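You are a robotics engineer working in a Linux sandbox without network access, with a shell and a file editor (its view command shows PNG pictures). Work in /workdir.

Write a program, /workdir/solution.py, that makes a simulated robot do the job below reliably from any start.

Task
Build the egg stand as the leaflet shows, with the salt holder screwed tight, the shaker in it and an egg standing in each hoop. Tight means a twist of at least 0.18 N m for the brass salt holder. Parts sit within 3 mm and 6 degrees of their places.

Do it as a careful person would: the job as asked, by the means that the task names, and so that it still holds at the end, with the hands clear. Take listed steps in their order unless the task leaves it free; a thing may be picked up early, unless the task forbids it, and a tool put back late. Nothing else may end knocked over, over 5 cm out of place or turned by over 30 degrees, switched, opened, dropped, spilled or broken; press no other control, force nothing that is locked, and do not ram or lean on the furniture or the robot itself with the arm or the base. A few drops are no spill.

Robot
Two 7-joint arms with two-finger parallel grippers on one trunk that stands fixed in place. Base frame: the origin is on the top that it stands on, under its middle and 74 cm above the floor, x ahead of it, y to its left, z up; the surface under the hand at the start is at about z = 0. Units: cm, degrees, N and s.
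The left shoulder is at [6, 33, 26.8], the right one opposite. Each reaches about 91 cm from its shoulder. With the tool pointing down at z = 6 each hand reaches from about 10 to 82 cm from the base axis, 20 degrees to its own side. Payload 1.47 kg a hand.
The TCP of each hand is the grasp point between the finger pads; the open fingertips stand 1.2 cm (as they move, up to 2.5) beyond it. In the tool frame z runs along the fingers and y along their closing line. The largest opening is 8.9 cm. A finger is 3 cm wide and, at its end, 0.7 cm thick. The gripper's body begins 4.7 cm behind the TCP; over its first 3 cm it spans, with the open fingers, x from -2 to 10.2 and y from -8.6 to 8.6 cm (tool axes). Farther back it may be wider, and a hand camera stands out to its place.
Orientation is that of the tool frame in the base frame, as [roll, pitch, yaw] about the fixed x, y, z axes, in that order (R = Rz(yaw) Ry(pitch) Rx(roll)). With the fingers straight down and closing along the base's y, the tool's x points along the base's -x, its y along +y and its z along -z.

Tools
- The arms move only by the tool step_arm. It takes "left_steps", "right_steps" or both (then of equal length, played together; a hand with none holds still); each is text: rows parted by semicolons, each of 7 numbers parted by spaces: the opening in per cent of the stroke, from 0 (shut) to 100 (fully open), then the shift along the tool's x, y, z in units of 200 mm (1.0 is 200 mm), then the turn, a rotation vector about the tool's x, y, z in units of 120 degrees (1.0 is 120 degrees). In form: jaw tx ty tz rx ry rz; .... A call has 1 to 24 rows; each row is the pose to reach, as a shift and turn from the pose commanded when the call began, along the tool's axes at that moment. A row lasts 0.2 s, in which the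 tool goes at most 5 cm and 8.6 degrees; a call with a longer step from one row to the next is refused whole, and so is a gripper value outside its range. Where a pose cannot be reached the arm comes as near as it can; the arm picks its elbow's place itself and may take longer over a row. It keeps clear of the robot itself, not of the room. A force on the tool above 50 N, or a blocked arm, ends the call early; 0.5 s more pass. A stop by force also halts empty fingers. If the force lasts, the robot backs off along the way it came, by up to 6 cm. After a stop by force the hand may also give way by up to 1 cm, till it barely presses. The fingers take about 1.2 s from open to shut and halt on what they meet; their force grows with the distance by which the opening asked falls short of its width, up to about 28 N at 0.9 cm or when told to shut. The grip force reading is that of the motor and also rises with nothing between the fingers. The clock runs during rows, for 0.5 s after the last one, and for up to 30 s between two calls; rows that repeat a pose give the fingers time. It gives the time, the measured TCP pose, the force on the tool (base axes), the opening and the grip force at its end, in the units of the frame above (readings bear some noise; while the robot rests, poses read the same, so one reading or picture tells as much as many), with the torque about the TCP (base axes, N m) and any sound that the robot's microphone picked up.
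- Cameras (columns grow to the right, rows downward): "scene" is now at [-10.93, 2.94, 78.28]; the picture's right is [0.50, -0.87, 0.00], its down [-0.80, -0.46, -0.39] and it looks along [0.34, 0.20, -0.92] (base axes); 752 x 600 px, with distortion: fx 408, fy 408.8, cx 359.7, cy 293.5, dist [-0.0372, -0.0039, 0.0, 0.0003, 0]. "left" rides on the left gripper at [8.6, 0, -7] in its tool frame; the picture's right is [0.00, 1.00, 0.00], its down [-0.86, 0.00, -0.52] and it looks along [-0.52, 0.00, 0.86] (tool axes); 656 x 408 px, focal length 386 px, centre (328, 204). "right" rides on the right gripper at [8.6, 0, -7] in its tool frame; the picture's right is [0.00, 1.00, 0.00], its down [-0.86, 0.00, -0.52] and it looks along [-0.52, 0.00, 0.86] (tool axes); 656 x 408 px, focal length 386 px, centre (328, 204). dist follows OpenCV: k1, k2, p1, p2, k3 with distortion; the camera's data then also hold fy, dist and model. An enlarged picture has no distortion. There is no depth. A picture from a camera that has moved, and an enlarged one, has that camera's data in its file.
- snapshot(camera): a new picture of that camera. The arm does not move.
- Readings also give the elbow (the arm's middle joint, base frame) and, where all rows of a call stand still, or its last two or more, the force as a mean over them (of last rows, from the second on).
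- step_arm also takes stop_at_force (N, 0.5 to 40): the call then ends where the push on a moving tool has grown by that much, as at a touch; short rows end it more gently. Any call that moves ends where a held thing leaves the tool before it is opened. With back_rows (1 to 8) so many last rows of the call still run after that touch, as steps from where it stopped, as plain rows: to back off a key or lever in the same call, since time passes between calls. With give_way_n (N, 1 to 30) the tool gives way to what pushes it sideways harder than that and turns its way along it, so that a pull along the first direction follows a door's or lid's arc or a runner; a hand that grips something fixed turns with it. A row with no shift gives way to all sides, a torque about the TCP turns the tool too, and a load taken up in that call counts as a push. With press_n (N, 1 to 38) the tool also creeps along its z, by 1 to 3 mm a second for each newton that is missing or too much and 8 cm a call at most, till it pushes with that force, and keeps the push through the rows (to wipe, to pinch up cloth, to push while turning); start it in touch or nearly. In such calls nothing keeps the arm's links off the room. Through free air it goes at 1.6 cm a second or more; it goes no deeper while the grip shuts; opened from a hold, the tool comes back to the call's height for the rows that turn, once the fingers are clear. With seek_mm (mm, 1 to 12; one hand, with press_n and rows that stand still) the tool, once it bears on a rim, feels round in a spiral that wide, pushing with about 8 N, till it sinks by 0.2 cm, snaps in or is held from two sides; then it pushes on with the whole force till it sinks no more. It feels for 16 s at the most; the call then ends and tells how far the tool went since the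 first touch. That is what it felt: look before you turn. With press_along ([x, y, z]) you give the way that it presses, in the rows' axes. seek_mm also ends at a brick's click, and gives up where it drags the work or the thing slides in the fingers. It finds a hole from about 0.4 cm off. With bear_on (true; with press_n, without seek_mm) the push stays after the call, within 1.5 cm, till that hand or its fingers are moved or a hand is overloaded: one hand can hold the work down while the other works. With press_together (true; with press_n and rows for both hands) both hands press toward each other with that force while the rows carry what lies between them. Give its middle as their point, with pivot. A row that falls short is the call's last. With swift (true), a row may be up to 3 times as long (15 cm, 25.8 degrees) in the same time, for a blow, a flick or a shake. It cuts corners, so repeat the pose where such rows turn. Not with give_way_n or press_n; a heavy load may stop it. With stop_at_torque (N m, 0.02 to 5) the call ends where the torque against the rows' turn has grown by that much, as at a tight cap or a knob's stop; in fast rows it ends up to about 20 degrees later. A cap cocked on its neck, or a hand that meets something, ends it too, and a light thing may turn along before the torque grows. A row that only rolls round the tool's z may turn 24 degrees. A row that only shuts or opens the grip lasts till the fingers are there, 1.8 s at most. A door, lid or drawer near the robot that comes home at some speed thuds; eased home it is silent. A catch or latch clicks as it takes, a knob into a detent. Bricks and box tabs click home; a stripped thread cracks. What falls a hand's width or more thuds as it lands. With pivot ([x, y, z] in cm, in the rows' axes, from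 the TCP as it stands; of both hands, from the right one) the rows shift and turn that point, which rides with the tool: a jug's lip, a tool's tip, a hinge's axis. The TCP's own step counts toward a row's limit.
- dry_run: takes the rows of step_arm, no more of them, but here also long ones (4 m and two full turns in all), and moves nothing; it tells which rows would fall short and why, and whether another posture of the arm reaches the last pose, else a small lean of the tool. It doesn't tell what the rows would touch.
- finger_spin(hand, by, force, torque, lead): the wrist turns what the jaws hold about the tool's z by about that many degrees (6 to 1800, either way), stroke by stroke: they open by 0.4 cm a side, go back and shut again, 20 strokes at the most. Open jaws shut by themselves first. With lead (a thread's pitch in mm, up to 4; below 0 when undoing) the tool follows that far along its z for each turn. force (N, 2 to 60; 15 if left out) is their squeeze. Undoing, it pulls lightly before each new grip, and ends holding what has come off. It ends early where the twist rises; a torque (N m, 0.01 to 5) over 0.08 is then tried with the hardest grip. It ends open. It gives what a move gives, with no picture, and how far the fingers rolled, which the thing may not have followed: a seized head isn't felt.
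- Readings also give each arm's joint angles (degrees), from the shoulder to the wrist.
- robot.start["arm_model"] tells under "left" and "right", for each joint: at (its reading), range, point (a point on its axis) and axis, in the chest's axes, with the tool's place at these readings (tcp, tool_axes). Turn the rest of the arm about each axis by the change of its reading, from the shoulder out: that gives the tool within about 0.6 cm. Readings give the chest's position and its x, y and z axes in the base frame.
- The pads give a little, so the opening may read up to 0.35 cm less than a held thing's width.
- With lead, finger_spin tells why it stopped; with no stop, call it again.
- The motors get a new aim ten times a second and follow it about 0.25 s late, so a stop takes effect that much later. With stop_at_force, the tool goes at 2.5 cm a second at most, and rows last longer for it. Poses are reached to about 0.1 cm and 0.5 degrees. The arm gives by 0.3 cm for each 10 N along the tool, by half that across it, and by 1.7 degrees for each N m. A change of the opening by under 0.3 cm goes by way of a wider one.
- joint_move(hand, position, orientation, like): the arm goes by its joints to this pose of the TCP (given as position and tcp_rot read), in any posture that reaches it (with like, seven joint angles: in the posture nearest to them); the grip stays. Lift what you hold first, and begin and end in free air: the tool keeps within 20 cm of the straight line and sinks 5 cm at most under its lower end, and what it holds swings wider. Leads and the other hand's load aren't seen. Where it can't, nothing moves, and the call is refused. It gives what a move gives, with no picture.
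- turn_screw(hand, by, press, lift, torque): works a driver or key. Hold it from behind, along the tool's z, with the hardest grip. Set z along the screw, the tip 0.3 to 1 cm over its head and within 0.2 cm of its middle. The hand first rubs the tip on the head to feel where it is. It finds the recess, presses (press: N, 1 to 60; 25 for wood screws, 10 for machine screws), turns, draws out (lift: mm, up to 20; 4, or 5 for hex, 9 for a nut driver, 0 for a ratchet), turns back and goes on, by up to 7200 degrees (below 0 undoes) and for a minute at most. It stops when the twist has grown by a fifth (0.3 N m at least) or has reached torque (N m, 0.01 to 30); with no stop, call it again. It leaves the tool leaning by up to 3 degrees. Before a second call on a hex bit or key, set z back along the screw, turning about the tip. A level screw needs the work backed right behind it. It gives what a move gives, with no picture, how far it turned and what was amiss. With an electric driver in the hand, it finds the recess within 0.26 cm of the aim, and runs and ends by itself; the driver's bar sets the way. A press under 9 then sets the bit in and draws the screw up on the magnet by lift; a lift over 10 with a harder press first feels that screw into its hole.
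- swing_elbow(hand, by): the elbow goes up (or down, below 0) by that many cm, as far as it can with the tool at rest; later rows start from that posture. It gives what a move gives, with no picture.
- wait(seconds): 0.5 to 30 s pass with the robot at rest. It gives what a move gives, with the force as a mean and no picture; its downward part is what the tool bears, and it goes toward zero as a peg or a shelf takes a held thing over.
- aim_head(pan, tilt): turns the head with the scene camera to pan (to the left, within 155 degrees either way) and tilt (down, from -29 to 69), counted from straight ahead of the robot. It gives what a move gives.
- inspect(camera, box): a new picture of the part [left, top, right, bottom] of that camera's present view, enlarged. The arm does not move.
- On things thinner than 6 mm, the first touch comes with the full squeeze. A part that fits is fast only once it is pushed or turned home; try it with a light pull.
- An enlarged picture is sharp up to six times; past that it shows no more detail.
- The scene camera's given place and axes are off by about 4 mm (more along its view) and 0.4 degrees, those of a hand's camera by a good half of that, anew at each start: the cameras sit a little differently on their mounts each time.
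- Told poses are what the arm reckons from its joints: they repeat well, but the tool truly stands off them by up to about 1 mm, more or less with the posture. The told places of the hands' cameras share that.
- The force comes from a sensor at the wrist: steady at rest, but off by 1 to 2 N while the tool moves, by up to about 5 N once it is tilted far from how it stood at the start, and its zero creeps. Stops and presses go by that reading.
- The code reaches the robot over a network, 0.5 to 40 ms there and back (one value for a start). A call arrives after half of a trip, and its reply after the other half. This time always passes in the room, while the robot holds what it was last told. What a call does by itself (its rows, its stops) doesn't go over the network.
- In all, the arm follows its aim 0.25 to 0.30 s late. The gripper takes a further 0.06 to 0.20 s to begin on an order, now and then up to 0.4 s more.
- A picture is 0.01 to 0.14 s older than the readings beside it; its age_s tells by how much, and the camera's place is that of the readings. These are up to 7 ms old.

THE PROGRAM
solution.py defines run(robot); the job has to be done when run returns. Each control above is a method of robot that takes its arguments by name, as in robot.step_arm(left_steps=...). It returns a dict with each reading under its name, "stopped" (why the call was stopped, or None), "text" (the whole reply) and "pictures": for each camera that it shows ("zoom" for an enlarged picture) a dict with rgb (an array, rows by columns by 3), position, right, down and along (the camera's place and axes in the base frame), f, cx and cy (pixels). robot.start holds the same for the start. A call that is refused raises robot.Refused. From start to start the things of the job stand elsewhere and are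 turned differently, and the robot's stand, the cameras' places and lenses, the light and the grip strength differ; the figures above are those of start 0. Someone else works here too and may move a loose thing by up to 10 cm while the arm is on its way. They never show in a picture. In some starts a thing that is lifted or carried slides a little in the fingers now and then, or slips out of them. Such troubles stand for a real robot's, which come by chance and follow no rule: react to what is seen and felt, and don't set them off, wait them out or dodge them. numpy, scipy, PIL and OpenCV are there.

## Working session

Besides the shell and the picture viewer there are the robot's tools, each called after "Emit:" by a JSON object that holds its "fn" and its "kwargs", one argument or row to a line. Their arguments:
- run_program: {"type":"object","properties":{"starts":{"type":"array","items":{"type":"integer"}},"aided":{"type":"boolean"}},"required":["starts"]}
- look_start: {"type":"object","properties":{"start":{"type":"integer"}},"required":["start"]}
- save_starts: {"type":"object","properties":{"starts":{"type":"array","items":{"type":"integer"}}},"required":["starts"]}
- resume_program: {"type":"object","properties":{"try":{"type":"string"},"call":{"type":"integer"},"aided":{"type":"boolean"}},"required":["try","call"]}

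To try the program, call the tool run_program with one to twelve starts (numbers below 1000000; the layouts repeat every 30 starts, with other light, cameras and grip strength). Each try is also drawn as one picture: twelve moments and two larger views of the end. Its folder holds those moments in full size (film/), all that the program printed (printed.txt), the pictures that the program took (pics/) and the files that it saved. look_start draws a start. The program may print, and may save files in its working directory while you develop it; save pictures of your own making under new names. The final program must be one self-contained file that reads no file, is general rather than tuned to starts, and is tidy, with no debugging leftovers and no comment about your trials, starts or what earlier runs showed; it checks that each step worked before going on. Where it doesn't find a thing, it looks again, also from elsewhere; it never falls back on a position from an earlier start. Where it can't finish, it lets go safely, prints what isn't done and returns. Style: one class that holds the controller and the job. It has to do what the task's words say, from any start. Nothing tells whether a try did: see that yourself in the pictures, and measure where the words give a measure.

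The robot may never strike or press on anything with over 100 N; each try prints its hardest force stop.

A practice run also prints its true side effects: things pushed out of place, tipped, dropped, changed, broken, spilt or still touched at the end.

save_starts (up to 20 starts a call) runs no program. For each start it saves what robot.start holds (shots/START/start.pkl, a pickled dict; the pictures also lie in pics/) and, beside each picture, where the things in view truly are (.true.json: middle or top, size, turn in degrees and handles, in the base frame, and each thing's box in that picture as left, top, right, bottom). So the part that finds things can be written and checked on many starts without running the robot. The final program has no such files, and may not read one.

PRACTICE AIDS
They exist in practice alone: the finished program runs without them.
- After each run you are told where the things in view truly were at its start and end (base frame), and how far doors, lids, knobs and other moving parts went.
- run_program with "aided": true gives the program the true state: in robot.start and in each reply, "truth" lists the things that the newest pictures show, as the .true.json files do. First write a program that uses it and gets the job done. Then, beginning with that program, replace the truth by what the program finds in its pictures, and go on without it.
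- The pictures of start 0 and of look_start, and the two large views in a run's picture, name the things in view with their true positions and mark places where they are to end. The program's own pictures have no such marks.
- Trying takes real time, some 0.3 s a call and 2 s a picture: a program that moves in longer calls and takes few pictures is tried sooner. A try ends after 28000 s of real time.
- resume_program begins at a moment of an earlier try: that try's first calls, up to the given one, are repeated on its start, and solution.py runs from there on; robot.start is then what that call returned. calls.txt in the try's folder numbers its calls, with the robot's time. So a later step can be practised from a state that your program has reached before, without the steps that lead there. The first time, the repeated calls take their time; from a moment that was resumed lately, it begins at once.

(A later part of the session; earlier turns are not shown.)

View /workdir/runs/032_start357/film.png

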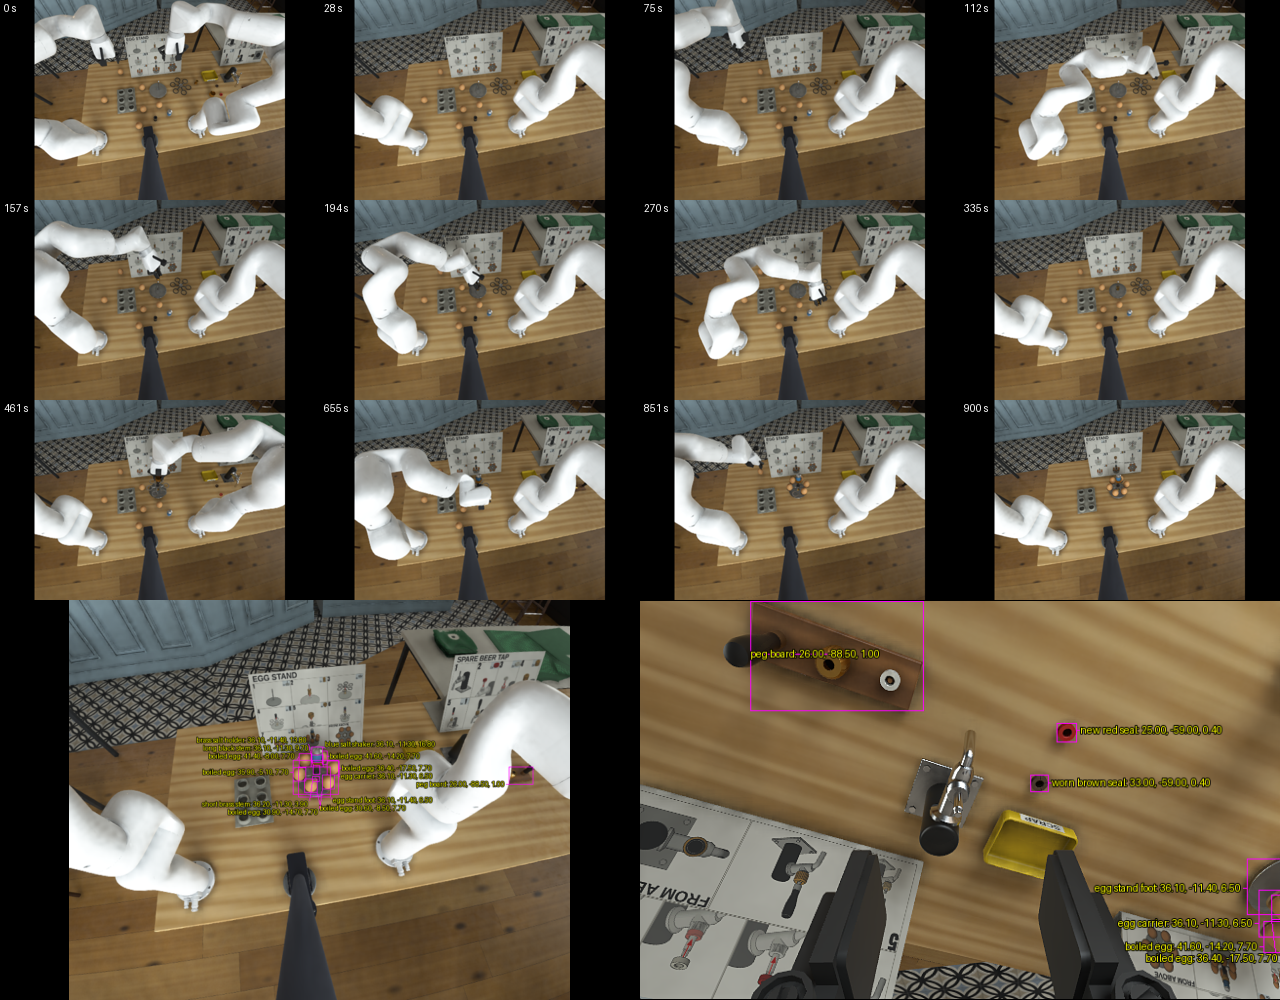

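```bash
cd /workdir && ls runs/032_start357 runs/032_start357/film | head -40; cat runs/032_start357/printed.txt; ls runs/032_start357/pics | wc -l; cat dev/log.py | head -150
```

```text
runs/032_start357:
calls.txt
film
film.png
pics
printed.txt
solution.py

runs/032_start357/film:
00_0s.png
01_28s.png
02_75s.png
03_112s.png
04_157s.png
05_194s.png
06_270s.png
07_335s.png
08_461s.png
09_655s.png
10_851s.png
11_900s.png
Setback: the brass stem does not go down.
Setback: the brass stem does not go down.
Setback: the brass stem does not go down.
Setback: the carrier slipped out of the fingers.
The egg stand is built.
194


# ======== development wrapper
import pickle, time, traceback, copy
np.set_printoptions(precision=2, suppress=True, linewidth=200)
NAMES={'egg stand foot':'foot','short brass stem':'brass stem','egg carrier':'carrier','long black stem':'black stem','brass salt holder':'holder','blue salt shaker':'shaker','boiled egg':'egg'}
import builtins
LOG=[]
def print(*a): LOG.append(' '.join(str(x) for x in a))
def brief(t): return None if t is None else dict(kind=t.kind,origin=np.array(t.origin),axes=np.array(t.axes))
class Spy:
    def __init__(s,robot): s.r=robot; s.start=robot.start; s.Refused=robot.Refused; s.truth=None; s.pic=None; s.n=0; s.all={}; s.last=dict(robot.start)
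    def __getattr__(s,name):
        def f(**kw):
            s.n+=1
            try: r=getattr(s.r,name)(**kw)
            except s.Refused as e: print(s.n,'REFUSED',name,e,np.round(kw.get('like',0)),np.round(kw.get('position',0)),'from',s.last.get(kw.get('hand','left')+'_joint angles'),s.last.get(kw.get('hand','left')+'_position')); raise
            s.last.update(r)
            if name in('snapshot','inspect'):
                s.truth=r.get('truth'); s.pic=list(r['pictures'].values())[0]
                for t in s.truth or []: s.all[(t['name'],tuple(t['centre']))]=t
            elif name=='dry_run':
                if 'fall short' in r['text']: print(s.n,'DRY',r['text'][:300])
            else:
                h=s.h=kw.get('hand') or ('left' if 'left_steps' in kw else 'right' if 'right_steps' in kw else s.h)
                lim={k:v for k,v in kw.items() if k not in('hand','left_steps','right_steps','position','orientation','like')}
                if name!='joint_move' or r['stopped']:
                    print(f"   {s.n} t{r['time']:.0f} {name} {h[0]} {lim or ''} p{r[h+'_position']} F{r.get(h+'_mean force') or r[h+'_force']} M{r[h+'_moment']} w{r[h+'_width']} g{r[h+'_finger_force']} {(r['stopped'] or '')[:95]}")
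                if name=='joint_move':
                    d=np.abs(np.array(r[h+'_joint angles'])-kw['like']).max()
                    if d>8 and abs(kw['like'][1])>8: print(s.n,'POSTURE',np.round(kw['like']),r[h+'_joint angles'])
                extra=[l for l in r['text'].split('\n') if not l.startswith(('left_','right_','time','chest','head','truth','['))and l.strip()]
                if extra and (name not in('step_arm','joint_move') or any('sound' in l or ' hear' in l for l in extra)): print('      >',' | '.join(extra)[:500])
            return r
        return f
class Dev(EggStandBuilder):
    shots=[]
    def picture(s,arm,*a,**k):
        v=super().picture(arm,*a,**k)
        import sys
        s.shots.append(dict(n=s.robot.n,by=sys._getframe(1).f_code.co_name,pic=s.robot.pic,tcp=v.tcp,tool=v.tool,width=v.width,hand=arm.name,mount=arm.mount.copy(),wood=arm.wood,
            truth=s.robot.truth,held=brief(arm.held),stand=brief(s.stand),fitted=[brief(t) for t in s.fitted],loose=[brief(t) for t in s.loose],leaflet=s.leaflet and vars(s.leaflet)))
        return v
    def versus(s,thing):
        m=middle_of(thing); T=[t for t in s.robot.truth or [] if NAMES.get(t['name'])==thing.kind]
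        out=f'{thing.kind} {m} tilt {tilt_of(thing):.1f}'
        if not T: return out
        t=min(T,key=lambda t:np.linalg.norm(m-t['centre'])); return out+f" err {m-t['centre']} truetilt {t['tilt']}"
    def calibrate(s,arm):
        r=super().calibrate(arm); print('calib',arm.name,arm.mount,r,s.versus(s.stand)); return r
    def sight(s,view,plan):
        try: r=super().sight(view,plan)
        except RuntimeError: print('SIGHT refuted',s.versus(plan.thing)); raise
        t=plan.thing; print('sight',r,s.versus(t),f'sup {t.support:.2f} score {t.score:.2f}'); return r
    def study(s,thing):
        super().study(thing); print('STUDY',s.versus(thing),f'score {thing.score:.2f}')
    def check_grip(s,arm,view):
        b=copy.deepcopy(arm.held); r=super().check_grip(arm,view)
        if arm.held is not None: print('grip',s.versus(from_frame(arm.held,view.tcp,view.tool)),'moved',middle_of(arm.held)-middle_of(b),f'turned {angle_between(arm.held.axes[:,2],b.axes[:,2]):.1f}',r)
        return r
    def check_height(s,arm,view):
        b=copy.deepcopy(arm.held); super().check_height(arm,view); print('HEIGHT',s.versus(from_frame(arm.held,view.tcp,view.tool)),'moved',middle_of(arm.held)-middle_of(b))
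    def fit_stand(s,views,origin):
        r=super().fit_stand(views,origin); print('stand',s.versus(s.stand),f'yaw {bearing(s.stand.axes[:,0]):.1f}',r,[(t['name'][:9],t['tilt'],t['yaw']) for t in s.robot.truth or [] if NAMES.get(t['name']) in('foot','carrier') and flat_distance(t['centre'],s.stand.origin)<2]); return r
    def review(s,views,kind,spot):
        n=len(s.fitted); r=super().review(views,kind,spot); print('review' if len(s.fitted)>n else 'REVIEW-BAD',len(views),s.versus(r),f'sup {r.support:.2f} score {r.score:.2f}'); return r
    def choose(s,kind):
        t=time.process_time(); plan=super().choose(kind); thing=plan.thing
        print(f'PICK {thing.kind} {thing.origin} {plan.arm.name} cost {plan.cost:.1f} tilt {np.degrees(np.arcsin(plan.tool[2,0])):.0f} yaw {bearing(plan.tool[:,1])-90:.0f} q {np.round(plan.posture)} cpu {time.process_time()-t:.1f} call {s.robot.n}')
        return plan
    def carry(s,arm,seats):
        r=super().carry(arm,seats); tool=s.pose(arm)[1]
        print('CARRY',r and r[0].place,'table' if seats[0].spot is None else '',f'tilt {np.degrees(np.arcsin(tool[2,0])):.0f} yaw {bearing(tool[:,1])-90:.0f} call {s.robot.n}'); return r
    def look_again(s,kind):
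        print('LOOK AGAIN',s.doubt,'call',s.robot.n); super().look_again(kind)
    def find_way(s,arm,goal):
        r=super().find_way(arm,goal)
        if r is None: print('NO WAY',arm.name,s.reading(arm,'joint angles'),np.round(goal))
        return r
    def note_things(s,*a,**k):
        super().note_things(*a,**k)
        print('noted',' | '.join(f'{t.kind[:5]} {middle_of(t)[0]:.0f},{middle_of(t)[1]:.0f} {t.score:.2f}'+(f' t{tilt_of(t):.0f}' if tilt_of(t)>1 else '') for t in s.loose))
def run(robot):
    d=Dev(Spy(robot))
    try: d.build()
    except Exception: print(traceback.format_exc())
    finally:
        builtins.print('\n'.join(l[:200] for l in LOG if l.startswith(('Setback','Giving','Not fitted','The ','Traceback')))[-900:])
        print('end t',d.now['time'],'cpu',time.process_time()); pickle.dump(d.shots,open('shots.pkl','wb')); open('log.txt','w').write('\n'.join(LOG)+'\n')
```

```bash
cd /workdir && cat src/*.py dev/log.py > solution.py
cat src/h_look.py
```

```text
    # ------------------------------------------------------------ looking

    def picture(self, arm, around=None, radius=0.0):
        """A new picture of a hand's camera, enlarged to radius around a place if one is given."""
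        tcp, tool = self.pose(arm)
        if around is None:
            picture = self.robot.snapshot(camera=arm.name)["pictures"][arm.name]
        else:
            camera = Record(eye=tcp + tool @ CAMERA_PLACE, axes=tool @ CAMERA_AXES, f=CAMERA_FOCAL,
                            centre=CAMERA_SIZE / 2)
            share = 2 * radius * CAMERA_FOCAL / np.linalg.norm(around - camera.eye) / CAMERA_SIZE[1]
            size = CAMERA_SIZE * np.clip(share, 0.25, 1.0)
            corner = np.clip(project(camera, around) - size / 2, 0, CAMERA_SIZE - size)
            box = [int(round(v)) for v in (*corner, *corner + size)]
            picture = self.robot.inspect(camera=arm.name, box=box)["pictures"]["zoom"]
        view = make_view(picture, tcp, tool, float(self.reading(arm, "width")), arm.mount)
        view.arm = arm
        if arm.wood is not None:
            paint(view, arm.wood)
        return view

    def clear_picture(self, arm, *zoom):
        """A new picture, without what lies behind the held thing."""
        view = self.picture(arm, *zoom)
        return view if arm.held is None else past(view, thing_balls(from_frame(arm.held, view.tcp, view.tool)))

    def views_of(self, target, distance, tilts, count=3, arms=None, radius=None):
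        """Pictures of a place from several sides, enlarged to radius if one is given."""
        tools = tool_axes(*(a.ravel() for a in np.meshgrid(np.arange(0.0, 360.0, 15.0), tilts)))
        ways, views = tools @ CAMERA_AXES[:, 2], []
        tcps = target - distance * ways - tools @ CAMERA_PLACE
        lines = target - ways[:, None] * np.linspace(6.0, distance, 10)[:, None]
        lines = np.concatenate([lines, np.full((*lines.shape[:2], 1), 0.8)], -1)
        for arm in arms or sorted(self.arms, key=lambda a: a.parked):
            if len(views) >= min(count, 2) or self.other(arm).held is not None:
                break
            self.park(self.other(arm))
            hidden = self.room_gap(arm, lines) < 0.0
            while len(views) < count:
                apart = np.min([np.full(len(ways), 50.0)] + [angle_between(ways, target - v.eye) for v in views], 0)
                costs = np.where(apart < 12.0, np.inf, (50.0 - apart) / 5 + 5 * hidden)
                if self.reach_any(arm, tcps, tools, costs) is None:
                    break
                views.append(self.clear_picture(arm, *(() if radius is None else (target, radius))))
        if not views and distance > 40.0:
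            raise RuntimeError("no hand can look at the place")
        return views or self.views_of(target, distance + 11.0, [0.0, 15.0, 31.0, 50.0], count, arms, radius)

    def overview(self):
        """Pictures of the whole table from above, from other places each time."""
        views, aside = [], 7.0 * heading(137.0 * self.surveys) * (self.surveys > 0)
        self.surveys += 1
        for arm in sorted(self.arms, key=lambda a: a.parked):
            self.park(self.other(arm))
            if arm.opening < FULL_OPENING:
                self.set_jaws(arm, FULL_OPENING)
            taken = []
            for x, y, yaw in SURVEY[arm.name]:
                tools = tool_axes(yaw + np.array([0.0, 15.0, -15.0]), 31.0)
                tcps = aside + [x, y, SURVEY_HEIGHT] - tools @ CAMERA_PLACE
                if self.reach_any(arm, tcps, tools, np.array([0, 3, 3])) is not None:
                    taken.append(self.picture(arm))
            if arm.wood is None and taken:
                arm.wood = table_colour(taken)
                for view in taken:
                    paint(view, arm.wood)
            views += taken
        return views

    def get_bearings(self):
        """Finds the foot and the leaflet, maps the table, puts the cameras right and notes the parts."""
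        for arm in self.arms:
            self.glide(arm, self.pose(arm)[0] * [1, 1, 0] + 40.0 * UP, step=4.0)
            arm.rest = self.reading(arm, "joint angles")
        views, feet = [], []
        while self.leaflet is None:
            if self.surveys == 3:
                raise RuntimeError("the foot and its leaflet are not to be seen")
            views += self.overview()
            feet = [foot for foot in find_things(views, ["foot"], None) if foot.score > 0.55]
            self.leaflet = find_leaflet(views, feet[0].origin) if feet else None
        self.stand = feet[0]
        self.note_things(views)
        self.map_table(views)
        for arm in sorted(self.arms, key=lambda a: a.parked):
            self.calibrate(arm)
        for view in views:
            set_mount(view, view.arm.mount)
        self.note_things(views)
        if self.unseen():
            self.survey(views)

    def calibrate(self, arm):
        """Finds how a hand's camera sits on its mount, from pictures of the foot all round."""
        for _ in range(3):
            views = self.views_of(self.stand.origin + 11.7 * UP, 16.7, [0.0], arms=[arm])
            origin, support = self.stand.origin, 0.0
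            for reach in (1.5, 0.4):
                origin, _, support = fit_shape(views, PARTS["foot"].bodies, origin, self.stand.axes,
                                               [1, 1, 0.02, 0, 0, 0], reach, mount=arm.mount)
            if support > 0.7 and len(views) > 1:
                self.stand.origin = origin
                return
            arm.mount[:] = 0.0
            self.find_stand(self.views_of(self.stand.origin, 40.0, [15.0, 31.0], arms=[arm]))
        print(f"The {arm.name} camera could not be checked against the foot.")

    def map_table(self, views):
        """Notes where other things stand on the table; those away from the job's parts are taken to be tall."""
        bare, seen = bare_table(views)
        covered = (bare < 0.5) | ~seen
        self.to_clutter = MAP_CELL * ndimage.distance_transform_edt(
            ~ndimage.binary_opening(covered & ~self.near_parts(1.5), iterations=2))
        back, side, _ = np.moveaxis((MAP - self.leaflet.origin) @ self.leaflet.axes, -1, 0)
        covered &= (back < -3.0) | (np.abs(side) > LEAFLET_WIDTH / 2 + 12.0)
        covered &= flat_distance(MAP[..., None, :], np.vstack([SHOULDERS, np.zeros(3)])).min(-1) > 13.0
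        self.tall = covered & (MAP[..., 0] > -6.0)
        self.clear_tall()

    def near_parts(self, reach):
        """Where the map is within reach of some part of the job."""
        return np.any([flat_distance(MAP, middle_of(t)) < PARTS[t.kind].radius + reach for t in self.things()], 0)

    def clear_tall(self):
        """Takes what lies near the job's parts off the map of tall things."""
        self.tall = ndimage.binary_opening(self.tall & ~self.near_parts(14.0), iterations=8)
        self.to_tall = np.full(MAP.shape[:2], 99.0)
        if self.tall.any():
            self.to_tall = MAP_CELL * ndimage.distance_transform_edt(~self.tall)

    def wanted(self, kind):
        """How many parts of a kind are not on the stand yet."""
        return len(SPOTS[kind]) - sum(thing.kind == kind for thing in self.fitted)

    def unseen(self):
        """Whether some part is neither on the stand, nor in a hand, nor known to lie about."""
        known = [thing.kind for thing in self.loose + [arm.held for arm in self.arms] if thing is not None]
        return any(known.count(kind) < self.wanted(kind) for kind in SPOTS)

    def note_things(self, views, kept=(), least=0.3):
        """Renews the list of loose parts from some views, besides those kept."""
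        for view in views:
            blank_out(view, [thing for thing in self.on_stand() if thing.kind != "carrier"])
        found = find_things(views, [kind for kind in SPOTS if self.wanted(kind)], self.leaflet)
        for thing in found:
            thing.score *= 0.8 ** sum(other.kind == thing.kind and overlap(thing, other) for other in self.refuted)
        found = [thing for thing in found if thing.score > least and not any(overlap(thing, other) for other in kept)]
        self.loose = []
        for thing in sorted([*kept, *found], key=lambda thing: -thing.score):
            if thing.score > 0.65 or sum(other.kind == thing.kind for other in self.loose) < self.wanted(thing.kind):
                self.loose.append(thing)

    def survey(self, views=()):
        """Looks over the whole table again."""
        views = [*views, *self.overview()]
        self.find_stand(views)
        self.note_things(views, [thing for thing in self.loose if middle_of(thing)[2] > 5.0])
        self.clear_tall()

    def look_again(self, kind):
        """Looks from several sides at the place in doubt, and over the table if a part stays unseen."""
        place, self.doubt = self.doubt * [1, 1, 0], None
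        holding = any(arm.held is not None for arm in self.arms)
        views = self.views_of(place, 38.0, [10.0, 20.0, 31.0])
        if flat_distance(place, self.stand.origin) < 20.0 and self.find_stand(views) and not holding:
            self.loose = [thing for thing in self.loose if middle_of(thing)[2] < 5.0]
            for seat in self.seats(kind):
                self.review(views, kind, seat.spot)
        if not holding:
            kept = [t for t in self.loose if flat_distance(middle_of(t), place) > 14.0 or middle_of(t)[2] > 5.0]
            self.note_things(views, kept, least=0.55)
            self.clear_tall()
            if self.unseen():
                self.survey()

    def stand_bodies(self):
        """The foot and all that is on it, as bodies in the foot's frame."""
        return PARTS["foot"].bodies + [Record(**{**vars(body), "at": body.at + thing.origin})
                                       for thing in self.fitted for body in PARTS[thing.kind].bodies]

    def fit_stand(self, views, origin):
        """Notes how the stand stands near origin, if the views bear it out; tells whether they do."""
        bodies, spin = self.stand_bodies(), 3.0 * (self.wanted("carrier") == 0)
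        spread, origin = [0.3, 0.3, 0.08, 0, 0, spin], origin * [1, 1, 0]
        fit = fit_shape(views, bodies, origin, self.stand.axes, spread, 0.35)
        if fit[2] < 0.65:
            twists = np.arange(-27.0, 30.0, 6.0)[:, None] * UP if spin else [np.zeros(3)]
            moved_fit = search_shape(views, bodies, origin, self.stand.axes, twists, 1.5, spread)
            fit = max(fit, moved_fit, key=lambda f: f[2])
        if fit[2] > 0.45:
            self.stand.origin, self.stand.axes = fit[:2]
        return fit[2] > 0.45

    def find_stand(self, views):
        """Finds the stand in views from some way off, even if it has been moved; tells whether it did."""
        views = sorted(views, key=lambda view: angle_between(self.stand.origin - view.eye, view.axes[:, 2]))[:3]
        self.stand_found = self.fit_stand(views, self.stand.origin)
        for view in views:
            if not self.stand_found:
                shift, _ = best_shift(view, PARTS["foot"].bodies[:1], self.stand.origin, self.stand.axes, 11.0)
                self.stand_found = self.fit_stand(views, on_level(view, project(view, self.stand.origin) + shift, 0.0))
        return self.stand_found

    def check_stand(self, arm, view):
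        """Makes sure that the stand is about where it was: in a close view, or else by a look from around it."""
        view = past(view, thing_balls(from_frame(arm.held, view.tcp, view.tool)))
        if not (self.fit_stand([view], self.stand.origin) or (self.stand_found and arm.puts > 1)):
            self.doubt = self.stand.origin
            raise RuntimeError("the stand does not show where it was")

    def check_grip(self, arm, view):
        """Finds how the held thing sits in the fingers now; tells whether the view shows it."""
        fit = fit_in_hand(view, from_frame(arm.held, view.tcp, view.tool))
        if fit[2] > 0.4:
            arm.held = in_frame(Record(kind=arm.held.kind, origin=fit[0], axes=fit[1]), view.tcp, view.tool)
        return fit[2] > 0.4

    def check_height(self, arm, view):
        """Finds how high a held part is that the rod keeps from moving any other way."""
        held = from_frame(arm.held, view.tcp, view.tool)
        shape, spread = ([view], PARTS[held.kind].bodies, held.origin, held.axes), [0.03, 0.03, 0.3, 0, 0, 0]
        fit, slid = fit_shape(*shape, spread, 0.3), search_shape(*shape, [np.zeros(3)], 1.0, spread)
        fit = slid if slid[2] > fit[2] + 0.03 else fit
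        if fit[2] > 0.5:
            arm.held.origin = arm.held.origin + (fit[0][2] - held.origin[2]) * view.tool[2]

    def review(self, views, kind, spot):
        """Looks for a part at a spot of the stand and notes it as fitted, or as loose if it sits badly."""
        due = Record(kind=kind, origin=self.stand.origin + self.stand.axes @ spot, axes=self.stand.axes)
        hiding = [] if kind in ON_ROD else [thing for thing in self.on_stand() if thing.kind not in ON_ROD[:2]]
        views = [past(view, [ball for thing in hiding for ball in thing_balls(thing)]) for view in views]
        bodies = PARTS[kind].bodies
        lean = {"egg": 8.0, "shaker": 2.0, "holder": 2.0}.get(kind, 0.0)
        spread = [0.15, 0.15, 0.3, lean, lean, 3.0 * (kind == "carrier")]
        fit = fit_shape(views, bodies, due.origin, due.axes, spread, 0.5, pivot=2.0)
        if kind == "carrier" and fit[2] < 0.65:
            twists = np.arange(-27.0, 30.0, 6.0)[:, None] * UP
            fit = max(fit, search_shape(views, bodies, due.origin, due.axes, twists, 0.3, spread), key=lambda f: f[2])
        seen = Record(kind=kind, origin=fit[0], axes=fit[1], support=fit[2], studied=len(views) > 1)
        seen.score = math.sqrt(seen.support) * float(likeness(views, seen, apart=False)[0])
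        shows = seen.score > 0.4 and seen.support > (0.75 if kind == "egg" and len(views) == 1 else 0.4)
        sits = np.linalg.norm(middle_of(seen) - middle_of(due)) < 0.3 and tilt_of(seen) < 4.0
        if shows and sits and (kind != "holder" or self.tight):
            if kind == "carrier":
                self.stand.axes = seen.axes
            self.fitted.append(Record(kind=kind, origin=spot, axes=np.eye(3)))
        elif shows and kind in ("egg", "shaker", "holder"):
            self.loose.append(seen)
        return seen
```

Emit:
{"fn": "run_program", "kwargs": {
  "starts": [357,355],
  "aided": true
}}

```text
start 357: the program ran to its end; ended at 688 s after 369 calls; force stops 0; side effects: none; picture: runs/033_start357/film.png
truly, at the start (base frame, cm): egg stand foot middle [36.4, -11.5, 6.5], turned -86.0 degrees; short brass stem middle [38.2, -42.9, 1.7], turned -122.0 degrees; egg carrier middle [37.5, -30.0, 0.9], turned 8.0 degrees; long black stem middle [13.8, -5.7, 2.3], turned 37.0 degrees; blue salt shaker middle [16.2, -15.8, 3.2], turned -140.0 degrees; boiled egg middle [39.7, 0.3, 2.9], turned 17.0 degrees; boiled egg middle [10.9, 5.6, 2.9], turned -31.0 degrees; boiled egg middle [21.9, 1.4, 2.9], turned -154.0 degrees; boiled egg middle [33.4, 28.6, 2.9], turned -83.0 degrees; boiled egg middle [57.6, 16.1, 2.9], turned -150.0 degrees; boiled egg middle [23.3, -10.0, 2.9], turned -89.0 degrees; brass salt holder middle [25.6, -50.9, 1.8], turned 13.0 degrees; egg stand leaflet middle [61.1, -13.2, 13.3], turned -91.0 degrees; pulp egg flat middle [32.0, 13.0, 0.9], turned -90.0 degrees
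truly, at the end (base frame, cm): egg stand foot middle [36.3, -11.6, 6.5], turned -87.0 degrees; short brass stem middle [36.3, -11.6, 3.9], turned -144.0 degrees; egg carrier middle [36.3, -11.5, 6.5], turned -24.0 degrees; long black stem middle [36.3, -11.5, 9.7], turned 29.0 degrees; blue salt shaker middle [36.4, -11.5, 16.8], turned -106.0 degrees; boiled egg middle [37.0, -17.7, 7.7], turned -65.0 degrees; boiled egg middle [35.7, -5.4, 7.7], turned -24.0 degrees; boiled egg middle [41.3, -7.9, 7.7], turned -174.0 degrees; boiled egg middle [42.0, -14.0, 7.7], turned -100.0 degrees; boiled egg middle [30.6, -9.0, 7.7], turned 159.0 degrees; boiled egg middle [31.3, -15.2, 7.7], turned -96.0 degrees; brass salt holder middle [36.3, -11.6, 13.8], turned 103.0 degrees; peg board middle [26.0, -88.5, 1.0], turned -90.0 degrees; new red seal middle [25.0, -59.0, 0.4], turned -90.0 degrees; worn brown seal middle [33.0, -59.0, 0.4], turned -90.0 degrees
The egg stand is built.

start 355: the program ran to its end; ended at 950 s after 517 calls; force stops 0; side effects: none; picture: runs/033_start355/film.png
truly, at the start (base frame, cm): egg stand foot middle [32.7, -3.9, 6.5], turned -87.0 degrees; egg carrier middle [37.6, -24.1, 0.9], turned -2.0 degrees; long black stem middle [32.4, 11.9, 2.3], turned -97.0 degrees; boiled egg middle [13.4, 8.6, 2.9], turned 118.0 degrees; boiled egg middle [42.1, 35.2, 2.9], turned 132.0 degrees; boiled egg middle [47.4, 18.6, 2.9], turned -28.0 degrees; boiled egg middle [43.9, 10.6, 2.9], turned 138.0 degrees; brass salt holder middle [21.6, -8.9, 1.8], turned -177.0 degrees; egg stand leaflet middle [61.9, -3.0, 13.3], turned -90.0 degrees; pulp egg flat middle [32.0, 23.0, 0.9], turned -90.0 degrees
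truly, at the end (base frame, cm): egg stand foot middle [32.7, -3.9, 6.5], turned -85.0 degrees; short brass stem middle [32.7, -3.9, 3.9], turned 10.0 degrees; egg carrier middle [32.7, -3.9, 6.5], turned -21.0 degrees; long black stem middle [32.7, -3.9, 9.7], turned -128.0 degrees; blue salt shaker middle [32.7, -3.9, 16.8], turned -52.0 degrees; boiled egg middle [31.7, 2.2, 7.7], turned -104.0 degrees; boiled egg middle [37.5, 0.0, 7.7], turned -167.0 degrees; boiled egg middle [33.7, -10.0, 7.7], turned -138.0 degrees; boiled egg middle [27.9, -7.8, 7.7], turned -111.0 degrees; boiled egg middle [26.9, -1.7, 7.7], turned 124.0 degrees; boiled egg middle [38.5, -6.1, 7.7], turned -80.0 degrees; brass salt holder middle [32.7, -3.9, 13.8], turned 180.0 degrees; peg board middle [26.0, -78.5, 1.0], turned -90.0 degrees
Setback: the brass stem does not go down.
Setback: the egg is not in its place.
Setback: the egg can't be taken where it was seen.
The egg stand is built.
```

```bash
cd /workdir; grep -n "" runs/033_start355/log.txt | sed -n '/PICK brass/,/review/p' | cut -c1-230 | head -70
```

```text
9:PICK brass stem [ 10.03 -11.95  -0.01] left cost 3.5 tilt 30 yaw -37 q [  44.   33.   35.   97.    1.   78. -139.] cpu 0.9 call 66
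10:   69 t163 step_arm l  p[20.98, 75.0, 39.98] F[-0.23, -0.47, 0.39] M[0.07, -0.04, 0.0] w4.0 g0.0 
11:sight True brass stem [ 10.01 -11.81   1.69] tilt 0.0 err [-0.09 -0.01 -0.01] truetilt 0 sup 0.90 score 0.84
12:   75 t171 step_arm l  p[13.56, -14.54, 11.55] F[-0.2, -0.4, 0.8] M[0.03, -0.07, -0.02] w4.0 g0.0 
13:   76 t174 step_arm l {'stop_at_force': 5.0} p[10.6, -12.26, 5.01] F[-0.2, -0.3, 0.8] M[0.01, -0.06, -0.03] w3.96 g0.1 
14:   77 t176 step_arm l {'stop_at_force': 5.0} p[10.63, -12.29, 3.56] F[-0.4, -0.3, 0.6] M[0.02, -0.1, -0.02] w3.96 g0.1 
15:   78 t177 step_arm l  p[10.63, -12.29, 3.57] F[-0.27, -0.07, 0.8] M[0.03, -0.08, -0.02] w2.12 g14.1 
16:   79 t179 step_arm l {'stop_at_force': 8.0} p[10.62, -12.32, 5.12] F[-0.3, 0.1, -0.5] M[-0.03, -0.05, -0.02] w2.12 g14.2 
17:   80 t180 step_arm l  p[13.61, -14.5, 11.54] F[0.0, -0.2, -0.5] M[0.02, -0.02, -0.01] w2.12 g14.3 
18:CARRY [32.76 -4.09  2.25]  tilt 30 yaw 0 call 82
19:grip brass stem [35.48 -4.03 17.46] tilt 2.3 err [-0.22  0.07  0.36] truetilt 0 moved [0.04 0.03 0.16] turned 2.3 True
20:stand foot [32.64 -3.86  6.47] tilt 0.0 err [-0.06  0.04 -0.03] truetilt 0 yaw -0.0 True [('egg stand', 0, -87.0)]
21:   85 t186 step_arm l {'stop_at_force': 6.0} p[33.59, -3.85, 19.57] F[-0.4, -0.1, -0.2] M[0.01, -0.1, 0.0] w2.12 g15.0 
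22:   86 t187 step_arm l {'stop_at_force': 5.0} p[33.66, -3.88, 17.13] F[0.1, -0.7, -0.4] M[0.09, -0.02, -0.04] w2.12 g15.1 
23:grip brass stem [32.65 -3.82 15.22] tilt 0.1 err [-0.15  0.08  0.42] truetilt 2 moved [ 0.04  0.03 -0.02] turned 0.2 True
24:   88 t188 step_arm l {'stop_at_force': 5.0} p[33.67, -3.88, 17.16] F[-0.1, -0.1, -0.4] M[0.03, -0.05, 0.0] w2.12 g14.0 
25:   89 t189 wait l {'seconds': 0.5} p[33.67, -3.88, 17.15] F[-0.13, -0.24, -0.4] M[0.03, -0.07, 0.0] w2.12 g14.2 
26:   90 t193 step_arm l {'stop_at_force': 6.0} p[33.63, -3.86, 15.61] F[-0.3, -0.7, -0.5] M[0.1, -0.08, -0.06] w2.12 g14.4 
27:   91 t194 wait l {'seconds': 0.5} p[33.64, -3.86, 15.63] F[-0.2, -0.42, -0.38] M[0.07, -0.09, -0.04] w2.12 g14.8 
28:   92 t199 step_arm l {'stop_at_force': 10.0} p[33.58, -3.92, 6.46] F[-2.6, 1.6, 1.4] M[0.06, -0.01, -0.04] w2.12 g14.1 
29:   93 t200 step_arm l {'stop_at_force': 5.0} p[33.59, -3.91, 6.3] F[-0.7, 0.4, 0.9] M[0.07, -0.06, -0.04] w2.12 g14.1 stopped in row 5 (left hand): the force on the tool changed by as much as was asked; the comman
30:   94 t202 wait l {'seconds': 0.5} p[33.59, -3.91, 6.3] F[-0.6, 0.28, 0.79] M[0.04, -0.1, -0.03] w2.12 g14.2 
31:HEIGHT brass stem [32.59 -3.84  4.39] tilt 0.1 err [-0.21  0.16  0.49] truetilt 1 moved [-0. -0.  0.]
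32:   96 t202 step_arm l {'stop_at_force': 10.0} p[33.6, -3.84, 6.36] F[-0.8, -0.6, -0.6] M[0.02, -0.06, -0.02] w2.12 g14.0 
33:   97 t204 step_arm l {'stop_at_force': 6.25} p[33.61, -3.91, 6.29] F[-1.1, 0.2, 0.6] M[0.02, -0.07, -0.02] w2.12 g13.8 stopped in row 4 (left hand): the force on the tool changed by as much as was asked; the comman
34:   98 t205 wait l {'seconds': 0.5} p[33.61, -3.91, 6.29] F[-0.78, 0.01, 0.59] M[0.06, -0.08, -0.05] w2.12 g14.0 
35:HEIGHT brass stem [32.61 -3.84  4.68] tilt 0.1 err [-0.19  0.16  0.78] truetilt 0 moved [ 0.16  0.   -0.25]
36:   100 t206 step_arm l {'stop_at_force': 10.0} p[33.61, -3.91, 6.37] F[-0.3, -0.2, -0.3] M[0.04, -0.08, -0.02] w2.12 g14.5 
37:   101 t208 step_arm l {'stop_at_force': 7.5} p[33.6, -3.9, 6.27] F[-0.4, 0.0, 1.0] M[0.04, -0.08, -0.03] w2.12 g14.6 stopped in row 7 (left hand): the force on the tool changed by as much as was asked; the comman
38:   102 t209 wait l {'seconds': 0.5} p[33.61, -3.91, 6.27] F[-0.35, -0.1, 0.8] M[0.05, -0.1, -0.03] w2.12 g14.4 
39:HEIGHT brass stem [32.59 -3.84  4.58] tilt 0.4 err [-0.21  0.16  0.68] truetilt 1 moved [-0.05 -0.    0.08]
40:   104 t210 step_arm l {'stop_at_force': 10.0} p[33.58, -3.81, 6.32] F[0.3, -2.2, -1.3] M[0.02, -0.08, -0.01] w2.12 g14.0 
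41:   105 t212 step_arm l {'stop_at_force': 8.75} p[33.57, -3.81, 6.25] F[-0.4, -0.5, 1.0] M[0.05, -0.07, -0.03] w2.12 g14.3 stopped in row 7 (left hand): the force on the tool changed by as much as was asked; the comman
42:   106 t213 wait l {'seconds': 0.5} p[33.57, -3.81, 6.25] F[-0.49, -0.39, 0.79] M[0.05, -0.08, -0.03] w2.12 g14.5 
43:HEIGHT brass stem [32.57 -3.74  4.58] tilt 0.1 err [-0.13  0.16  0.68] truetilt 0 moved [ 0.02  0.   -0.03]
44:   108 t214 step_arm l {'stop_at_force': 10.0} p[33.5, -3.84, 6.34] F[1.8, -0.9, -1.2] M[0.03, -0.13, 0.0] w2.12 g14.9 
45:   109 t216 step_arm l {'stop_at_force': 10.0} p[33.51, -3.85, 6.23] F[0.4, 0.1, 0.1] M[0.04, -0.08, -0.01] w2.12 g14.0 stopped in row 8 (left hand): the force on the tool changed by as much as was asked; the comman
46:   110 t217 wait l {'seconds': 0.5} p[33.51, -3.85, 6.23] F[0.32, 0.16, -0.21] M[0.06, -0.09, -0.03] w2.12 g14.2 
47:HEIGHT brass stem [32.51 -3.78  4.74] tilt 0.1 err [-0.19  0.12  0.84] truetilt 0 moved [ 0.09  0.   -0.15]
48:   112 t218 step_arm l {'stop_at_force': 10.0} p[33.52, -3.87, 6.32] F[0.3, -0.2, -0.8] M[0.02, -0.06, 0.0] w2.12 g14.2 
49:   113 t220 step_arm l {'stop_at_force': 11.25} p[33.53, -3.88, 6.23] F[-0.4, 0.5, 0.9] M[0.02, -0.03, -0.01] w2.12 g14.2 stopped in row 8 (left hand): the force on the tool changed by as much as was asked; the comman
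50:   114 t221 wait l {'seconds': 0.5} p[33.53, -3.89, 6.23] F[-0.35, 0.54, 0.8] M[0.05, -0.03, -0.02] w2.12 g14.6 
51:HEIGHT brass stem [32.53 -3.82  4.72] tilt 0.1 err [-0.17  0.08  0.82] truetilt 0 moved [-0.01 -0.    0.02]
52:   116 t222 step_arm l {'stop_at_force': 10.0} p[33.55, -3.83, 6.26] F[-0.4, -1.7, -1.6] M[0.0, -0.09, 0.01] w2.12 g14.2 
53:Setback: the brass stem does not go down.
54:   117 t224 step_arm l  p[33.65, -3.84, 19.55] F[-0.4, -0.2, -0.8] M[0.04, -0.06, -0.02] w2.12 g13.9 
55:   118 t225 step_arm l  p[36.44, -4.07, 21.4] F[-0.3, -0.2, -0.4] M[0.05, -0.08, -0.02] w2.12 g14.6 
56:CARRY [32.64 -3.86  2.24]  tilt 33 yaw 30 call 119
57:grip brass stem [35.19 -2.29 17.16] tilt 1.3 err [-0.21  0.11  0.36] truetilt 0 moved [-0.27  0.04  0.34] turned 1.5 True
58:stand foot [32.61 -3.87  6.48] tilt 0.0 err [-0.09  0.03 -0.02] truetilt 0 yaw -0.0 True [('egg stand', 0, -87.0)]
59:   122 t228 step_arm l {'stop_at_force': 6.0} p[33.54, -3.45, 19.53] F[-0.2, 0.0, -0.4] M[0.03, -0.08, 0.01] w2.12 g14.0 
60:   123 t230 step_arm l {'stop_at_force': 5.0} p[33.55, -3.44, 17.1] F[-0.3, -0.2, -0.6] M[0.05, -0.07, -0.01] w2.12 g14.8 
61:grip brass stem [32.65 -3.87 15.11] tilt 0.4 err [-0.15  0.03  0.31] truetilt 1 moved [-0.04 -0.03  0.05] turned 0.2 True
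62:   125 t231 step_arm l {'stop_at_force': 5.0} p[33.55, -3.45, 17.15] F[-0.3, -0.2, -0.7] M[0.05, -0.07, 0.0] w2.12 g14.8 
63:   126 t232 wait l {'seconds': 0.5} p[33.55, -3.46, 17.16] F[-0.3, -0.31, -0.63] M[0.06, -0.07, -0.01] w2.12 g14.4 
64:   127 t235 step_arm l {'stop_at_force': 6.0} p[33.54, -3.49, 15.64] F[-0.4, -0.5, -0.3] M[0.09, -0.1, -0.01] w2.12 g14.7 
65:   128 t236 wait l {'seconds': 0.5} p[33.54, -3.49, 15.66] F[-0.46, -0.36, -0.51] M[0.08, -0.1, 0.0] w2.12 g13.2 
66:   129 t241 step_arm l {'stop_at_force': 10.0} p[33.53, -3.45, 6.5] F[-0.3, -0.4, -0.2] M[0.09, -0.09, -0.01] w2.12 g14.3 
67:   130 t244 step_arm l {'stop_at_force': 5.0} p[33.5, -3.47, 6.23] F[-0.6, -0.3, 0.7] M[0.03, -0.08, 0.02] w2.12 g14.5 stopped in row 8 (left hand): the force on the tool changed by as much as was asked; the comman
68:   131 t245 wait l {'seconds': 0.5} p[33.5, -3.47, 6.23] F[-0.61, -0.41, 0.55] M[0.03, -0.1, 0.02] w2.12 g14.3 
69:HEIGHT brass stem [32.57 -3.9   4.31] tilt 0.2 err [-0.13  0.    0.41] truetilt 1 moved [ 0.03  0.   -0.04]
70:   133 t246 step_arm l {'stop_at_force': 10.0} p[33.53, -3.42, 6.29] F[-1.1, -1.4, -0.9] M[0.08, -0.09, -0.01] w2.12 g13.9 
71:   134 t247 step_arm l {'stop_at_force': 6.25} p[33.53, -3.42, 6.21] F[-0.6, -0.5, 0.8] M[0.07, -0.04, -0.03] w2.12 g14.1 stopped in row 5 (left hand): the force on the tool changed by as much as was asked; the comman
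72:   135 t248 wait l {'seconds': 0.5} p[33.53, -3.42, 6.21] F[-0.49, -0.37, 0.61] M[0.07, -0.05, -0.03] w2.12 g14.5 
73:HEIGHT brass stem [32.63 -3.85  4.19] tilt 0.4 err [-0.17  0.05  0.29] truetilt 0 moved [-0.05 -0.    0.07]
74:   137 t250 step_arm l  p[33.53, -3.42, 6.21] F[-0.27, -0.27, 0.27] M[0.04, -0.06, -0.01] w3.08 g0.0 
75:   138 t252 step_arm l  p[33.61, -3.41, 19.5] F[-0.6, -0.2, -0.1] M[0.03, -0.06, 0.0] w3.08 g0.0 
76:   139 t253 step_arm l  p[36.13, -1.89, 21.03] F[-0.5, -0.4, 0.0] M[0.07, -0.06, -0.02] w3.08 g0.1 
77:stand foot [32.63 -3.93  6.47] tilt 0.0 err [-0.07 -0.03 -0.03] truetilt 0 yaw -0.0 True [('egg stand', 0, -87.0)]
78:review 1 brass stem [32.66 -3.91  3.9 ] tilt 0.0 err [-0.14 -0.01 -0.  ] truetilt 0 sup 0.77 score 0.59
```

```bash
cd /workdir && grep -n "Setback: the egg is not" -B22 -A45 runs/033_start355/log.txt | cut -c1-220
```

```text
193-   268 t535 step_arm l  p[15.88, -1.45, 11.95] F[-0.4, 0.0, 0.5] M[-0.01, -0.07, -0.01] w6.01 g0.0 
194-   269 t538 step_arm l {'stop_at_force': 5.0} p[14.94, 0.0, 5.49] F[-0.4, 0.0, 0.8] M[-0.02, -0.07, 0.01] w6.01 g0.1 
195-   270 t540 step_arm l {'stop_at_force': 5.0} p[14.95, -0.01, 4.0] F[-0.7, 0.0, 0.8] M[-0.01, -0.13, -0.01] w6.01 g0.1 
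196-   271 t541 step_arm l  p[14.95, 0.0, 3.99] F[-0.72, -0.06, 0.77] M[0.0, -0.13, -0.01] w4.36 g8.3 
197-   272 t542 step_arm l {'stop_at_force': 8.0} p[14.99, 0.01, 5.51] F[-0.1, 0.0, 0.1] M[-0.03, -0.03, 0.0] w4.36 g8.0 
198-   273 t544 step_arm l  p[15.86, -1.49, 12.01] F[-0.9, 0.1, 0.1] M[-0.02, -0.14, -0.01] w4.36 g8.3 
199-CARRY [27.79 -7.8   4.93]  tilt -15 yaw 85 call 274
200-grip egg [ 27.13 -12.89  14.36] tilt 0.2 err [-0.07  0.01  0.06] truetilt 0 moved [ 0.13  0.18 -0.06] turned 0.1 True
201-stand foot [32.6  -3.94  6.5 ] tilt 0.0 err [-0.1  -0.04  0.  ] truetilt 0 yaw 39.5 True [('egg stand', 0, -85.0), ('egg carri', 0, -21.0)]
202-   277 t550 step_arm l {'stop_at_force': 6.0} p[27.97, -8.18, 15.44] F[-0.6, -0.3, 0.1] M[0.01, -0.08, -0.01] w4.36 g8.3 
203-   278 t553 step_arm l {'stop_at_force': 5.0} p[27.94, -8.19, 10.16] F[-0.7, -0.2, 0.0] M[0.0, -0.09, 0.0] w4.36 g7.9 
204-grip egg [27.77 -7.93  9.06] tilt 0.1 err [-0.13  0.07  0.06] truetilt 0 moved [-0.03  0.02 -0.01] turned 0.0 True
205-   280 t554 step_arm l {'stop_at_force': 5.0} p[27.94, -8.19, 10.15] F[-0.6, -0.1, 0.0] M[-0.01, -0.09, 0.0] w4.36 g8.1 
206-   281 t555 wait l {'seconds': 0.5} p[27.94, -8.2, 10.15] F[-0.51, -0.1, 0.08] M[-0.01, -0.08, 0.0] w4.36 g7.6 
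207-   282 t559 step_arm l {'stop_at_force': 2.0} p[27.95, -8.18, 9.06] F[-0.5, 0.2, 0.7] M[-0.02, -0.09, -0.01] w4.36 g8.3 stopped in row 16 (left hand): the force on the tool changed by as much as was asked; the comma
208-   283 t560 step_arm l  p[27.96, -8.18, 9.05] F[-0.6, 0.06, 0.61] M[-0.02, -0.09, -0.01] w5.16 g0.0 
209-   284 t561 step_arm l  p[27.96, -8.13, 15.5] F[-0.8, 0.3, 0.7] M[-0.06, -0.11, -0.02] w5.16 g0.0 
210-   285 t562 step_arm l  p[27.28, -13.15, 17.49] F[-0.2, -0.6, 0.9] M[0.04, -0.02, 0.01] w5.16 g0.0 
211-stand foot [32.6  -3.91  6.47] tilt 0.0 err [-0.1  -0.01 -0.03] truetilt 0 yaw 39.5 True [('egg stand', 0, -85.0), ('egg carri', 0, -21.0)]
212-REVIEW-BAD 1 egg [27.79 -7.84  7.82] tilt 1.9 err [-0.11 -0.04  0.12] truetilt 4 sup 1.00 score 0.09
213-stand foot [32.63 -3.87  6.47] tilt 0.0 err [-0.07  0.03 -0.03] truetilt 0 yaw 39.3 True [('egg stand', 0, -85.0), ('egg carri', 0, -21.0)]
214-REVIEW-BAD 3 egg [27.82 -7.77  7.77] tilt 4.2 err [-0.08  0.03  0.07] truetilt 4 sup 0.96 score 0.20
215:Setback: the egg is not in its place.
216-LOOK AGAIN [32.6  -3.94  0.07] call 294
217-stand foot [32.61 -3.87  6.46] tilt 0.0 err [-0.09  0.03 -0.04] truetilt 0 yaw 39.4 True [('egg stand', 0, -85.0), ('egg carri', 0, -21.0)]
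218-REVIEW-BAD 3 egg [37.6   0.29  7.63] tilt 5.7 err [ 9.7   8.09 -0.07] truetilt 4 sup 0.43 score 0.00
219-REVIEW-BAD 3 egg [31.52  2.24  7.94] tilt 3.1 err [ 3.62 10.04  0.24] truetilt 4 sup 0.29 score 0.00
220-REVIEW-BAD 3 egg [26.66 -1.6   7.91] tilt 2.4 err [-1.24  6.2   0.21] truetilt 4 sup 0.34 score 0.00
221-review 3 egg [27.82 -7.78  7.73] tilt 1.9 err [-0.08  0.02  0.03] truetilt 4 sup 0.92 score 0.51
222-REVIEW-BAD 3 egg [33.59 -9.91  8.05] tilt 1.2 err [ 5.69 -2.11  0.35] truetilt 4 sup 0.27 score 0.00
223-REVIEW-BAD 3 egg [38.56 -6.18  7.88] tilt 3.3 err [10.66  1.62  0.18] truetilt 4 sup 0.28 score 0.00
224-noted egg 13,8 0.82 | egg 7,19 0.66 | egg -7,6 0.65 t93 | egg 44,10 0.64 | egg 42,35 0.45
225-PICK egg [43.96 10.45 -0.02] left cost 1.8 tilt 15 yaw -117 q [ 39.   6.   0. 129. -19.  50. 115.] cpu 1.8 call 303
226-   304 t592 step_arm l  p[37.14, -8.48, 27.05] F[-0.63, 0.0, 0.57] M[0.02, -0.08, 0.02] w6.04 g0.1 
227-sight True egg [43.72 10.57  2.87] tilt 0.0 err [-0.18 -0.03 -0.03] truetilt 0 sup 0.92 score 0.55
228-   308 t596 step_arm l  p[42.78, 8.68, 11.95] F[-0.6, 0.0, 0.6] M[-0.03, -0.08, -0.02] w6.04 g0.1 
229-   309 t599 step_arm l {'stop_at_force': 5.0} p[43.56, 10.28, 5.46] F[-0.9, 0.1, 0.6] M[-0.03, -0.11, -0.02] w6.04 g0.2 
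230-   310 t600 step_arm l {'stop_at_force': 5.0} p[43.53, 10.24, 3.97] F[-0.8, 0.0, 0.7] M[-0.04, -0.11, -0.01] w6.04 g0.1 
231-   311 t602 step_arm l  p[43.53, 10.24, 3.98] F[-0.83, 0.18, 0.93] M[-0.04, -0.08, 0.0] w4.36 g8.4 
232-   312 t603 step_arm l {'stop_at_force': 8.0} p[43.49, 10.24, 5.44] F[-0.6, -0.3, 0.1] M[0.01, -0.06, 0.0] w4.36 g8.3 
233-   313 t604 step_arm l  p[43.52, 10.25, 5.51] F[-0.8, -0.1, 0.1] M[-0.01, -0.1, -0.01] w4.36 g8.0 
234-   314 t606 step_arm l  p[42.79, 8.68, 11.97] F[-0.7, -0.2, 0.1] M[0.0, -0.08, -0.01] w4.36 g8.3 
235-CARRY [38.41 -6.05  4.87]  tilt 15 yaw 25 call 316
236-grip egg [38.61 -5.87 14.33] tilt 0.1 err [-0.09  0.03  0.03] truetilt 1 moved [0.21 0.06 0.08] turned 0.1 True
237-stand foot [32.55 -3.85  6.51] tilt 0.0 err [-0.15  0.05  0.01] truetilt 0 yaw 39.5 True [('egg stand', 0, -85.0), ('egg carri', 0, -21.0)]
238-   319 t614 step_arm l {'stop_at_force': 6.0} p[38.98, -5.82, 15.51] F[-0.7, 0.0, 0.0] M[0.01, -0.12, 0.04] w4.36 g8.4 
239-   320 t617 step_arm l {'stop_at_force': 5.0} p[38.94, -5.8, 10.14] F[-1.0, 0.2, -0.1] M[-0.02, -0.16, 0.04] w4.36 g8.2 
240-grip egg [38.35 -6.    9.06] tilt 0.2 err [-0.15  0.    0.06] truetilt 1 moved [ 0.03  0.   -0.05] turned 0.1 True
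241-   322 t618 step_arm l {'stop_at_force': 5.0} p[38.95, -5.79, 10.1] F[-0.7, -0.1, 0.0] M[0.02, -0.12, 0.02] w4.36 g8.8 
242-   323 t619 wait l {'seconds': 0.5} p[38.95, -5.79, 10.1] F[-0.83, 0.0, 0.05] M[0.0, -0.13, 0.04] w4.36 g8.7 
243-   324 t623 step_arm l {'stop_at_force': 2.0} p[39.02, -5.84, 8.87] F[-0.7, -0.2, 0.7] M[-0.01, -0.13, 0.03] w4.36 g8.4 stopped in row 19 (left hand): the force on the tool changed by as much as was asked; the comma
244-   325 t625 step_arm l  p[39.02, -5.84, 8.87] F[-0.76, 0.05, 0.55] M[-0.03, -0.14, 0.04] w5.16 g0.1 
245-   326 t626 step_arm l  p[38.9, -5.76, 15.5] F[-0.7, -0.3, 0.5] M[0.05, -0.13, 0.02] w5.16 g0.1 
246-   327 t627 step_arm l  p[39.1, -5.62, 17.47] F[-0.6, 0.1, 0.2] M[0.01, -0.11, 0.03] w5.16 g0.0 
247-stand foot [32.61 -3.86  6.5 ] tilt 0.0 err [-0.09  0.04  0.  ] truetilt 0 yaw 39.3 True [('egg stand', 0, -85.0), ('egg carri', 0, -21.0)]
248-REVIEW-BAD 1 egg [38.43 -6.06  7.74] tilt 0.1 err [-0.07  0.04  0.04] truetilt 1 sup 0.76 score 0.29
249-stand foot [32.57 -3.86  6.42] tilt 0.0 err [-0.13  0.04 -0.08] truetilt 0 yaw 39.5 True [('egg stand', 0, -85.0), ('egg carri', 0, -21.0)]
250-review 3 egg [38.4  -6.07  7.76] tilt 1.0 err [-0.1   0.03  0.06] truetilt 1 sup 0.94 score 0.62
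251-PICK egg [13.43  8.49 -0.01] right cost 2.3 tilt 15 yaw 6 q [  71.    5.    0.  129.   17.   53. -126.] cpu 1.9 call 335
252-   339 t647 step_arm r  p[20.97, -74.97, 39.96] F[0.52, -0.98, 0.46] M[0.11, 0.11, 0.0] w6.01 g0.1 
253-sight True egg [13.33  8.47  2.85] tilt 0.0 err [-0.07 -0.13 -0.05] truetilt 0 sup 0.91 score 0.70
254-   346 t656 step_arm r  p[15.43, 8.75, 11.96] F[0.7, -0.4, 0.4] M[0.06, 0.1, -0.02] w6.01 g0.0 
255-   347 t659 step_arm r {'stop_at_force': 5.0} p[13.65, 8.46, 5.49] F[0.6, -0.3, 1.1] M[0.05, 0.06, -0.02] w6.01 g0.1 
256-   348 t660 step_arm r {'stop_at_force': 5.0} p[13.67, 8.46, 3.95] F[1.0, -0.4, 0.5] M[0.06, 0.14, -0.02] w6.01 g0.0 
257-   349 t662 step_arm r  p[13.69, 8.47, 4.03] F[0.89, -0.9, 0.79] M[0.08, 0.1, -0.03] w4.36 g9.5 
258-   350 t663 step_arm r {'stop_at_force': 8.0} p[13.71, 8.52, 5.51] F[0.7, -1.0, -0.4] M[0.15, 0.1, -0.05] w4.36 g9.7 
259-   351 t665 step_arm r  p[15.42, 8.61, 11.94] F[0.6, -0.7, -0.4] M[0.1, 0.08, -0.04] w4.36 g8.8 
260-CARRY [31.55  2.26  4.84]  tilt 15 yaw -215 call 352
```

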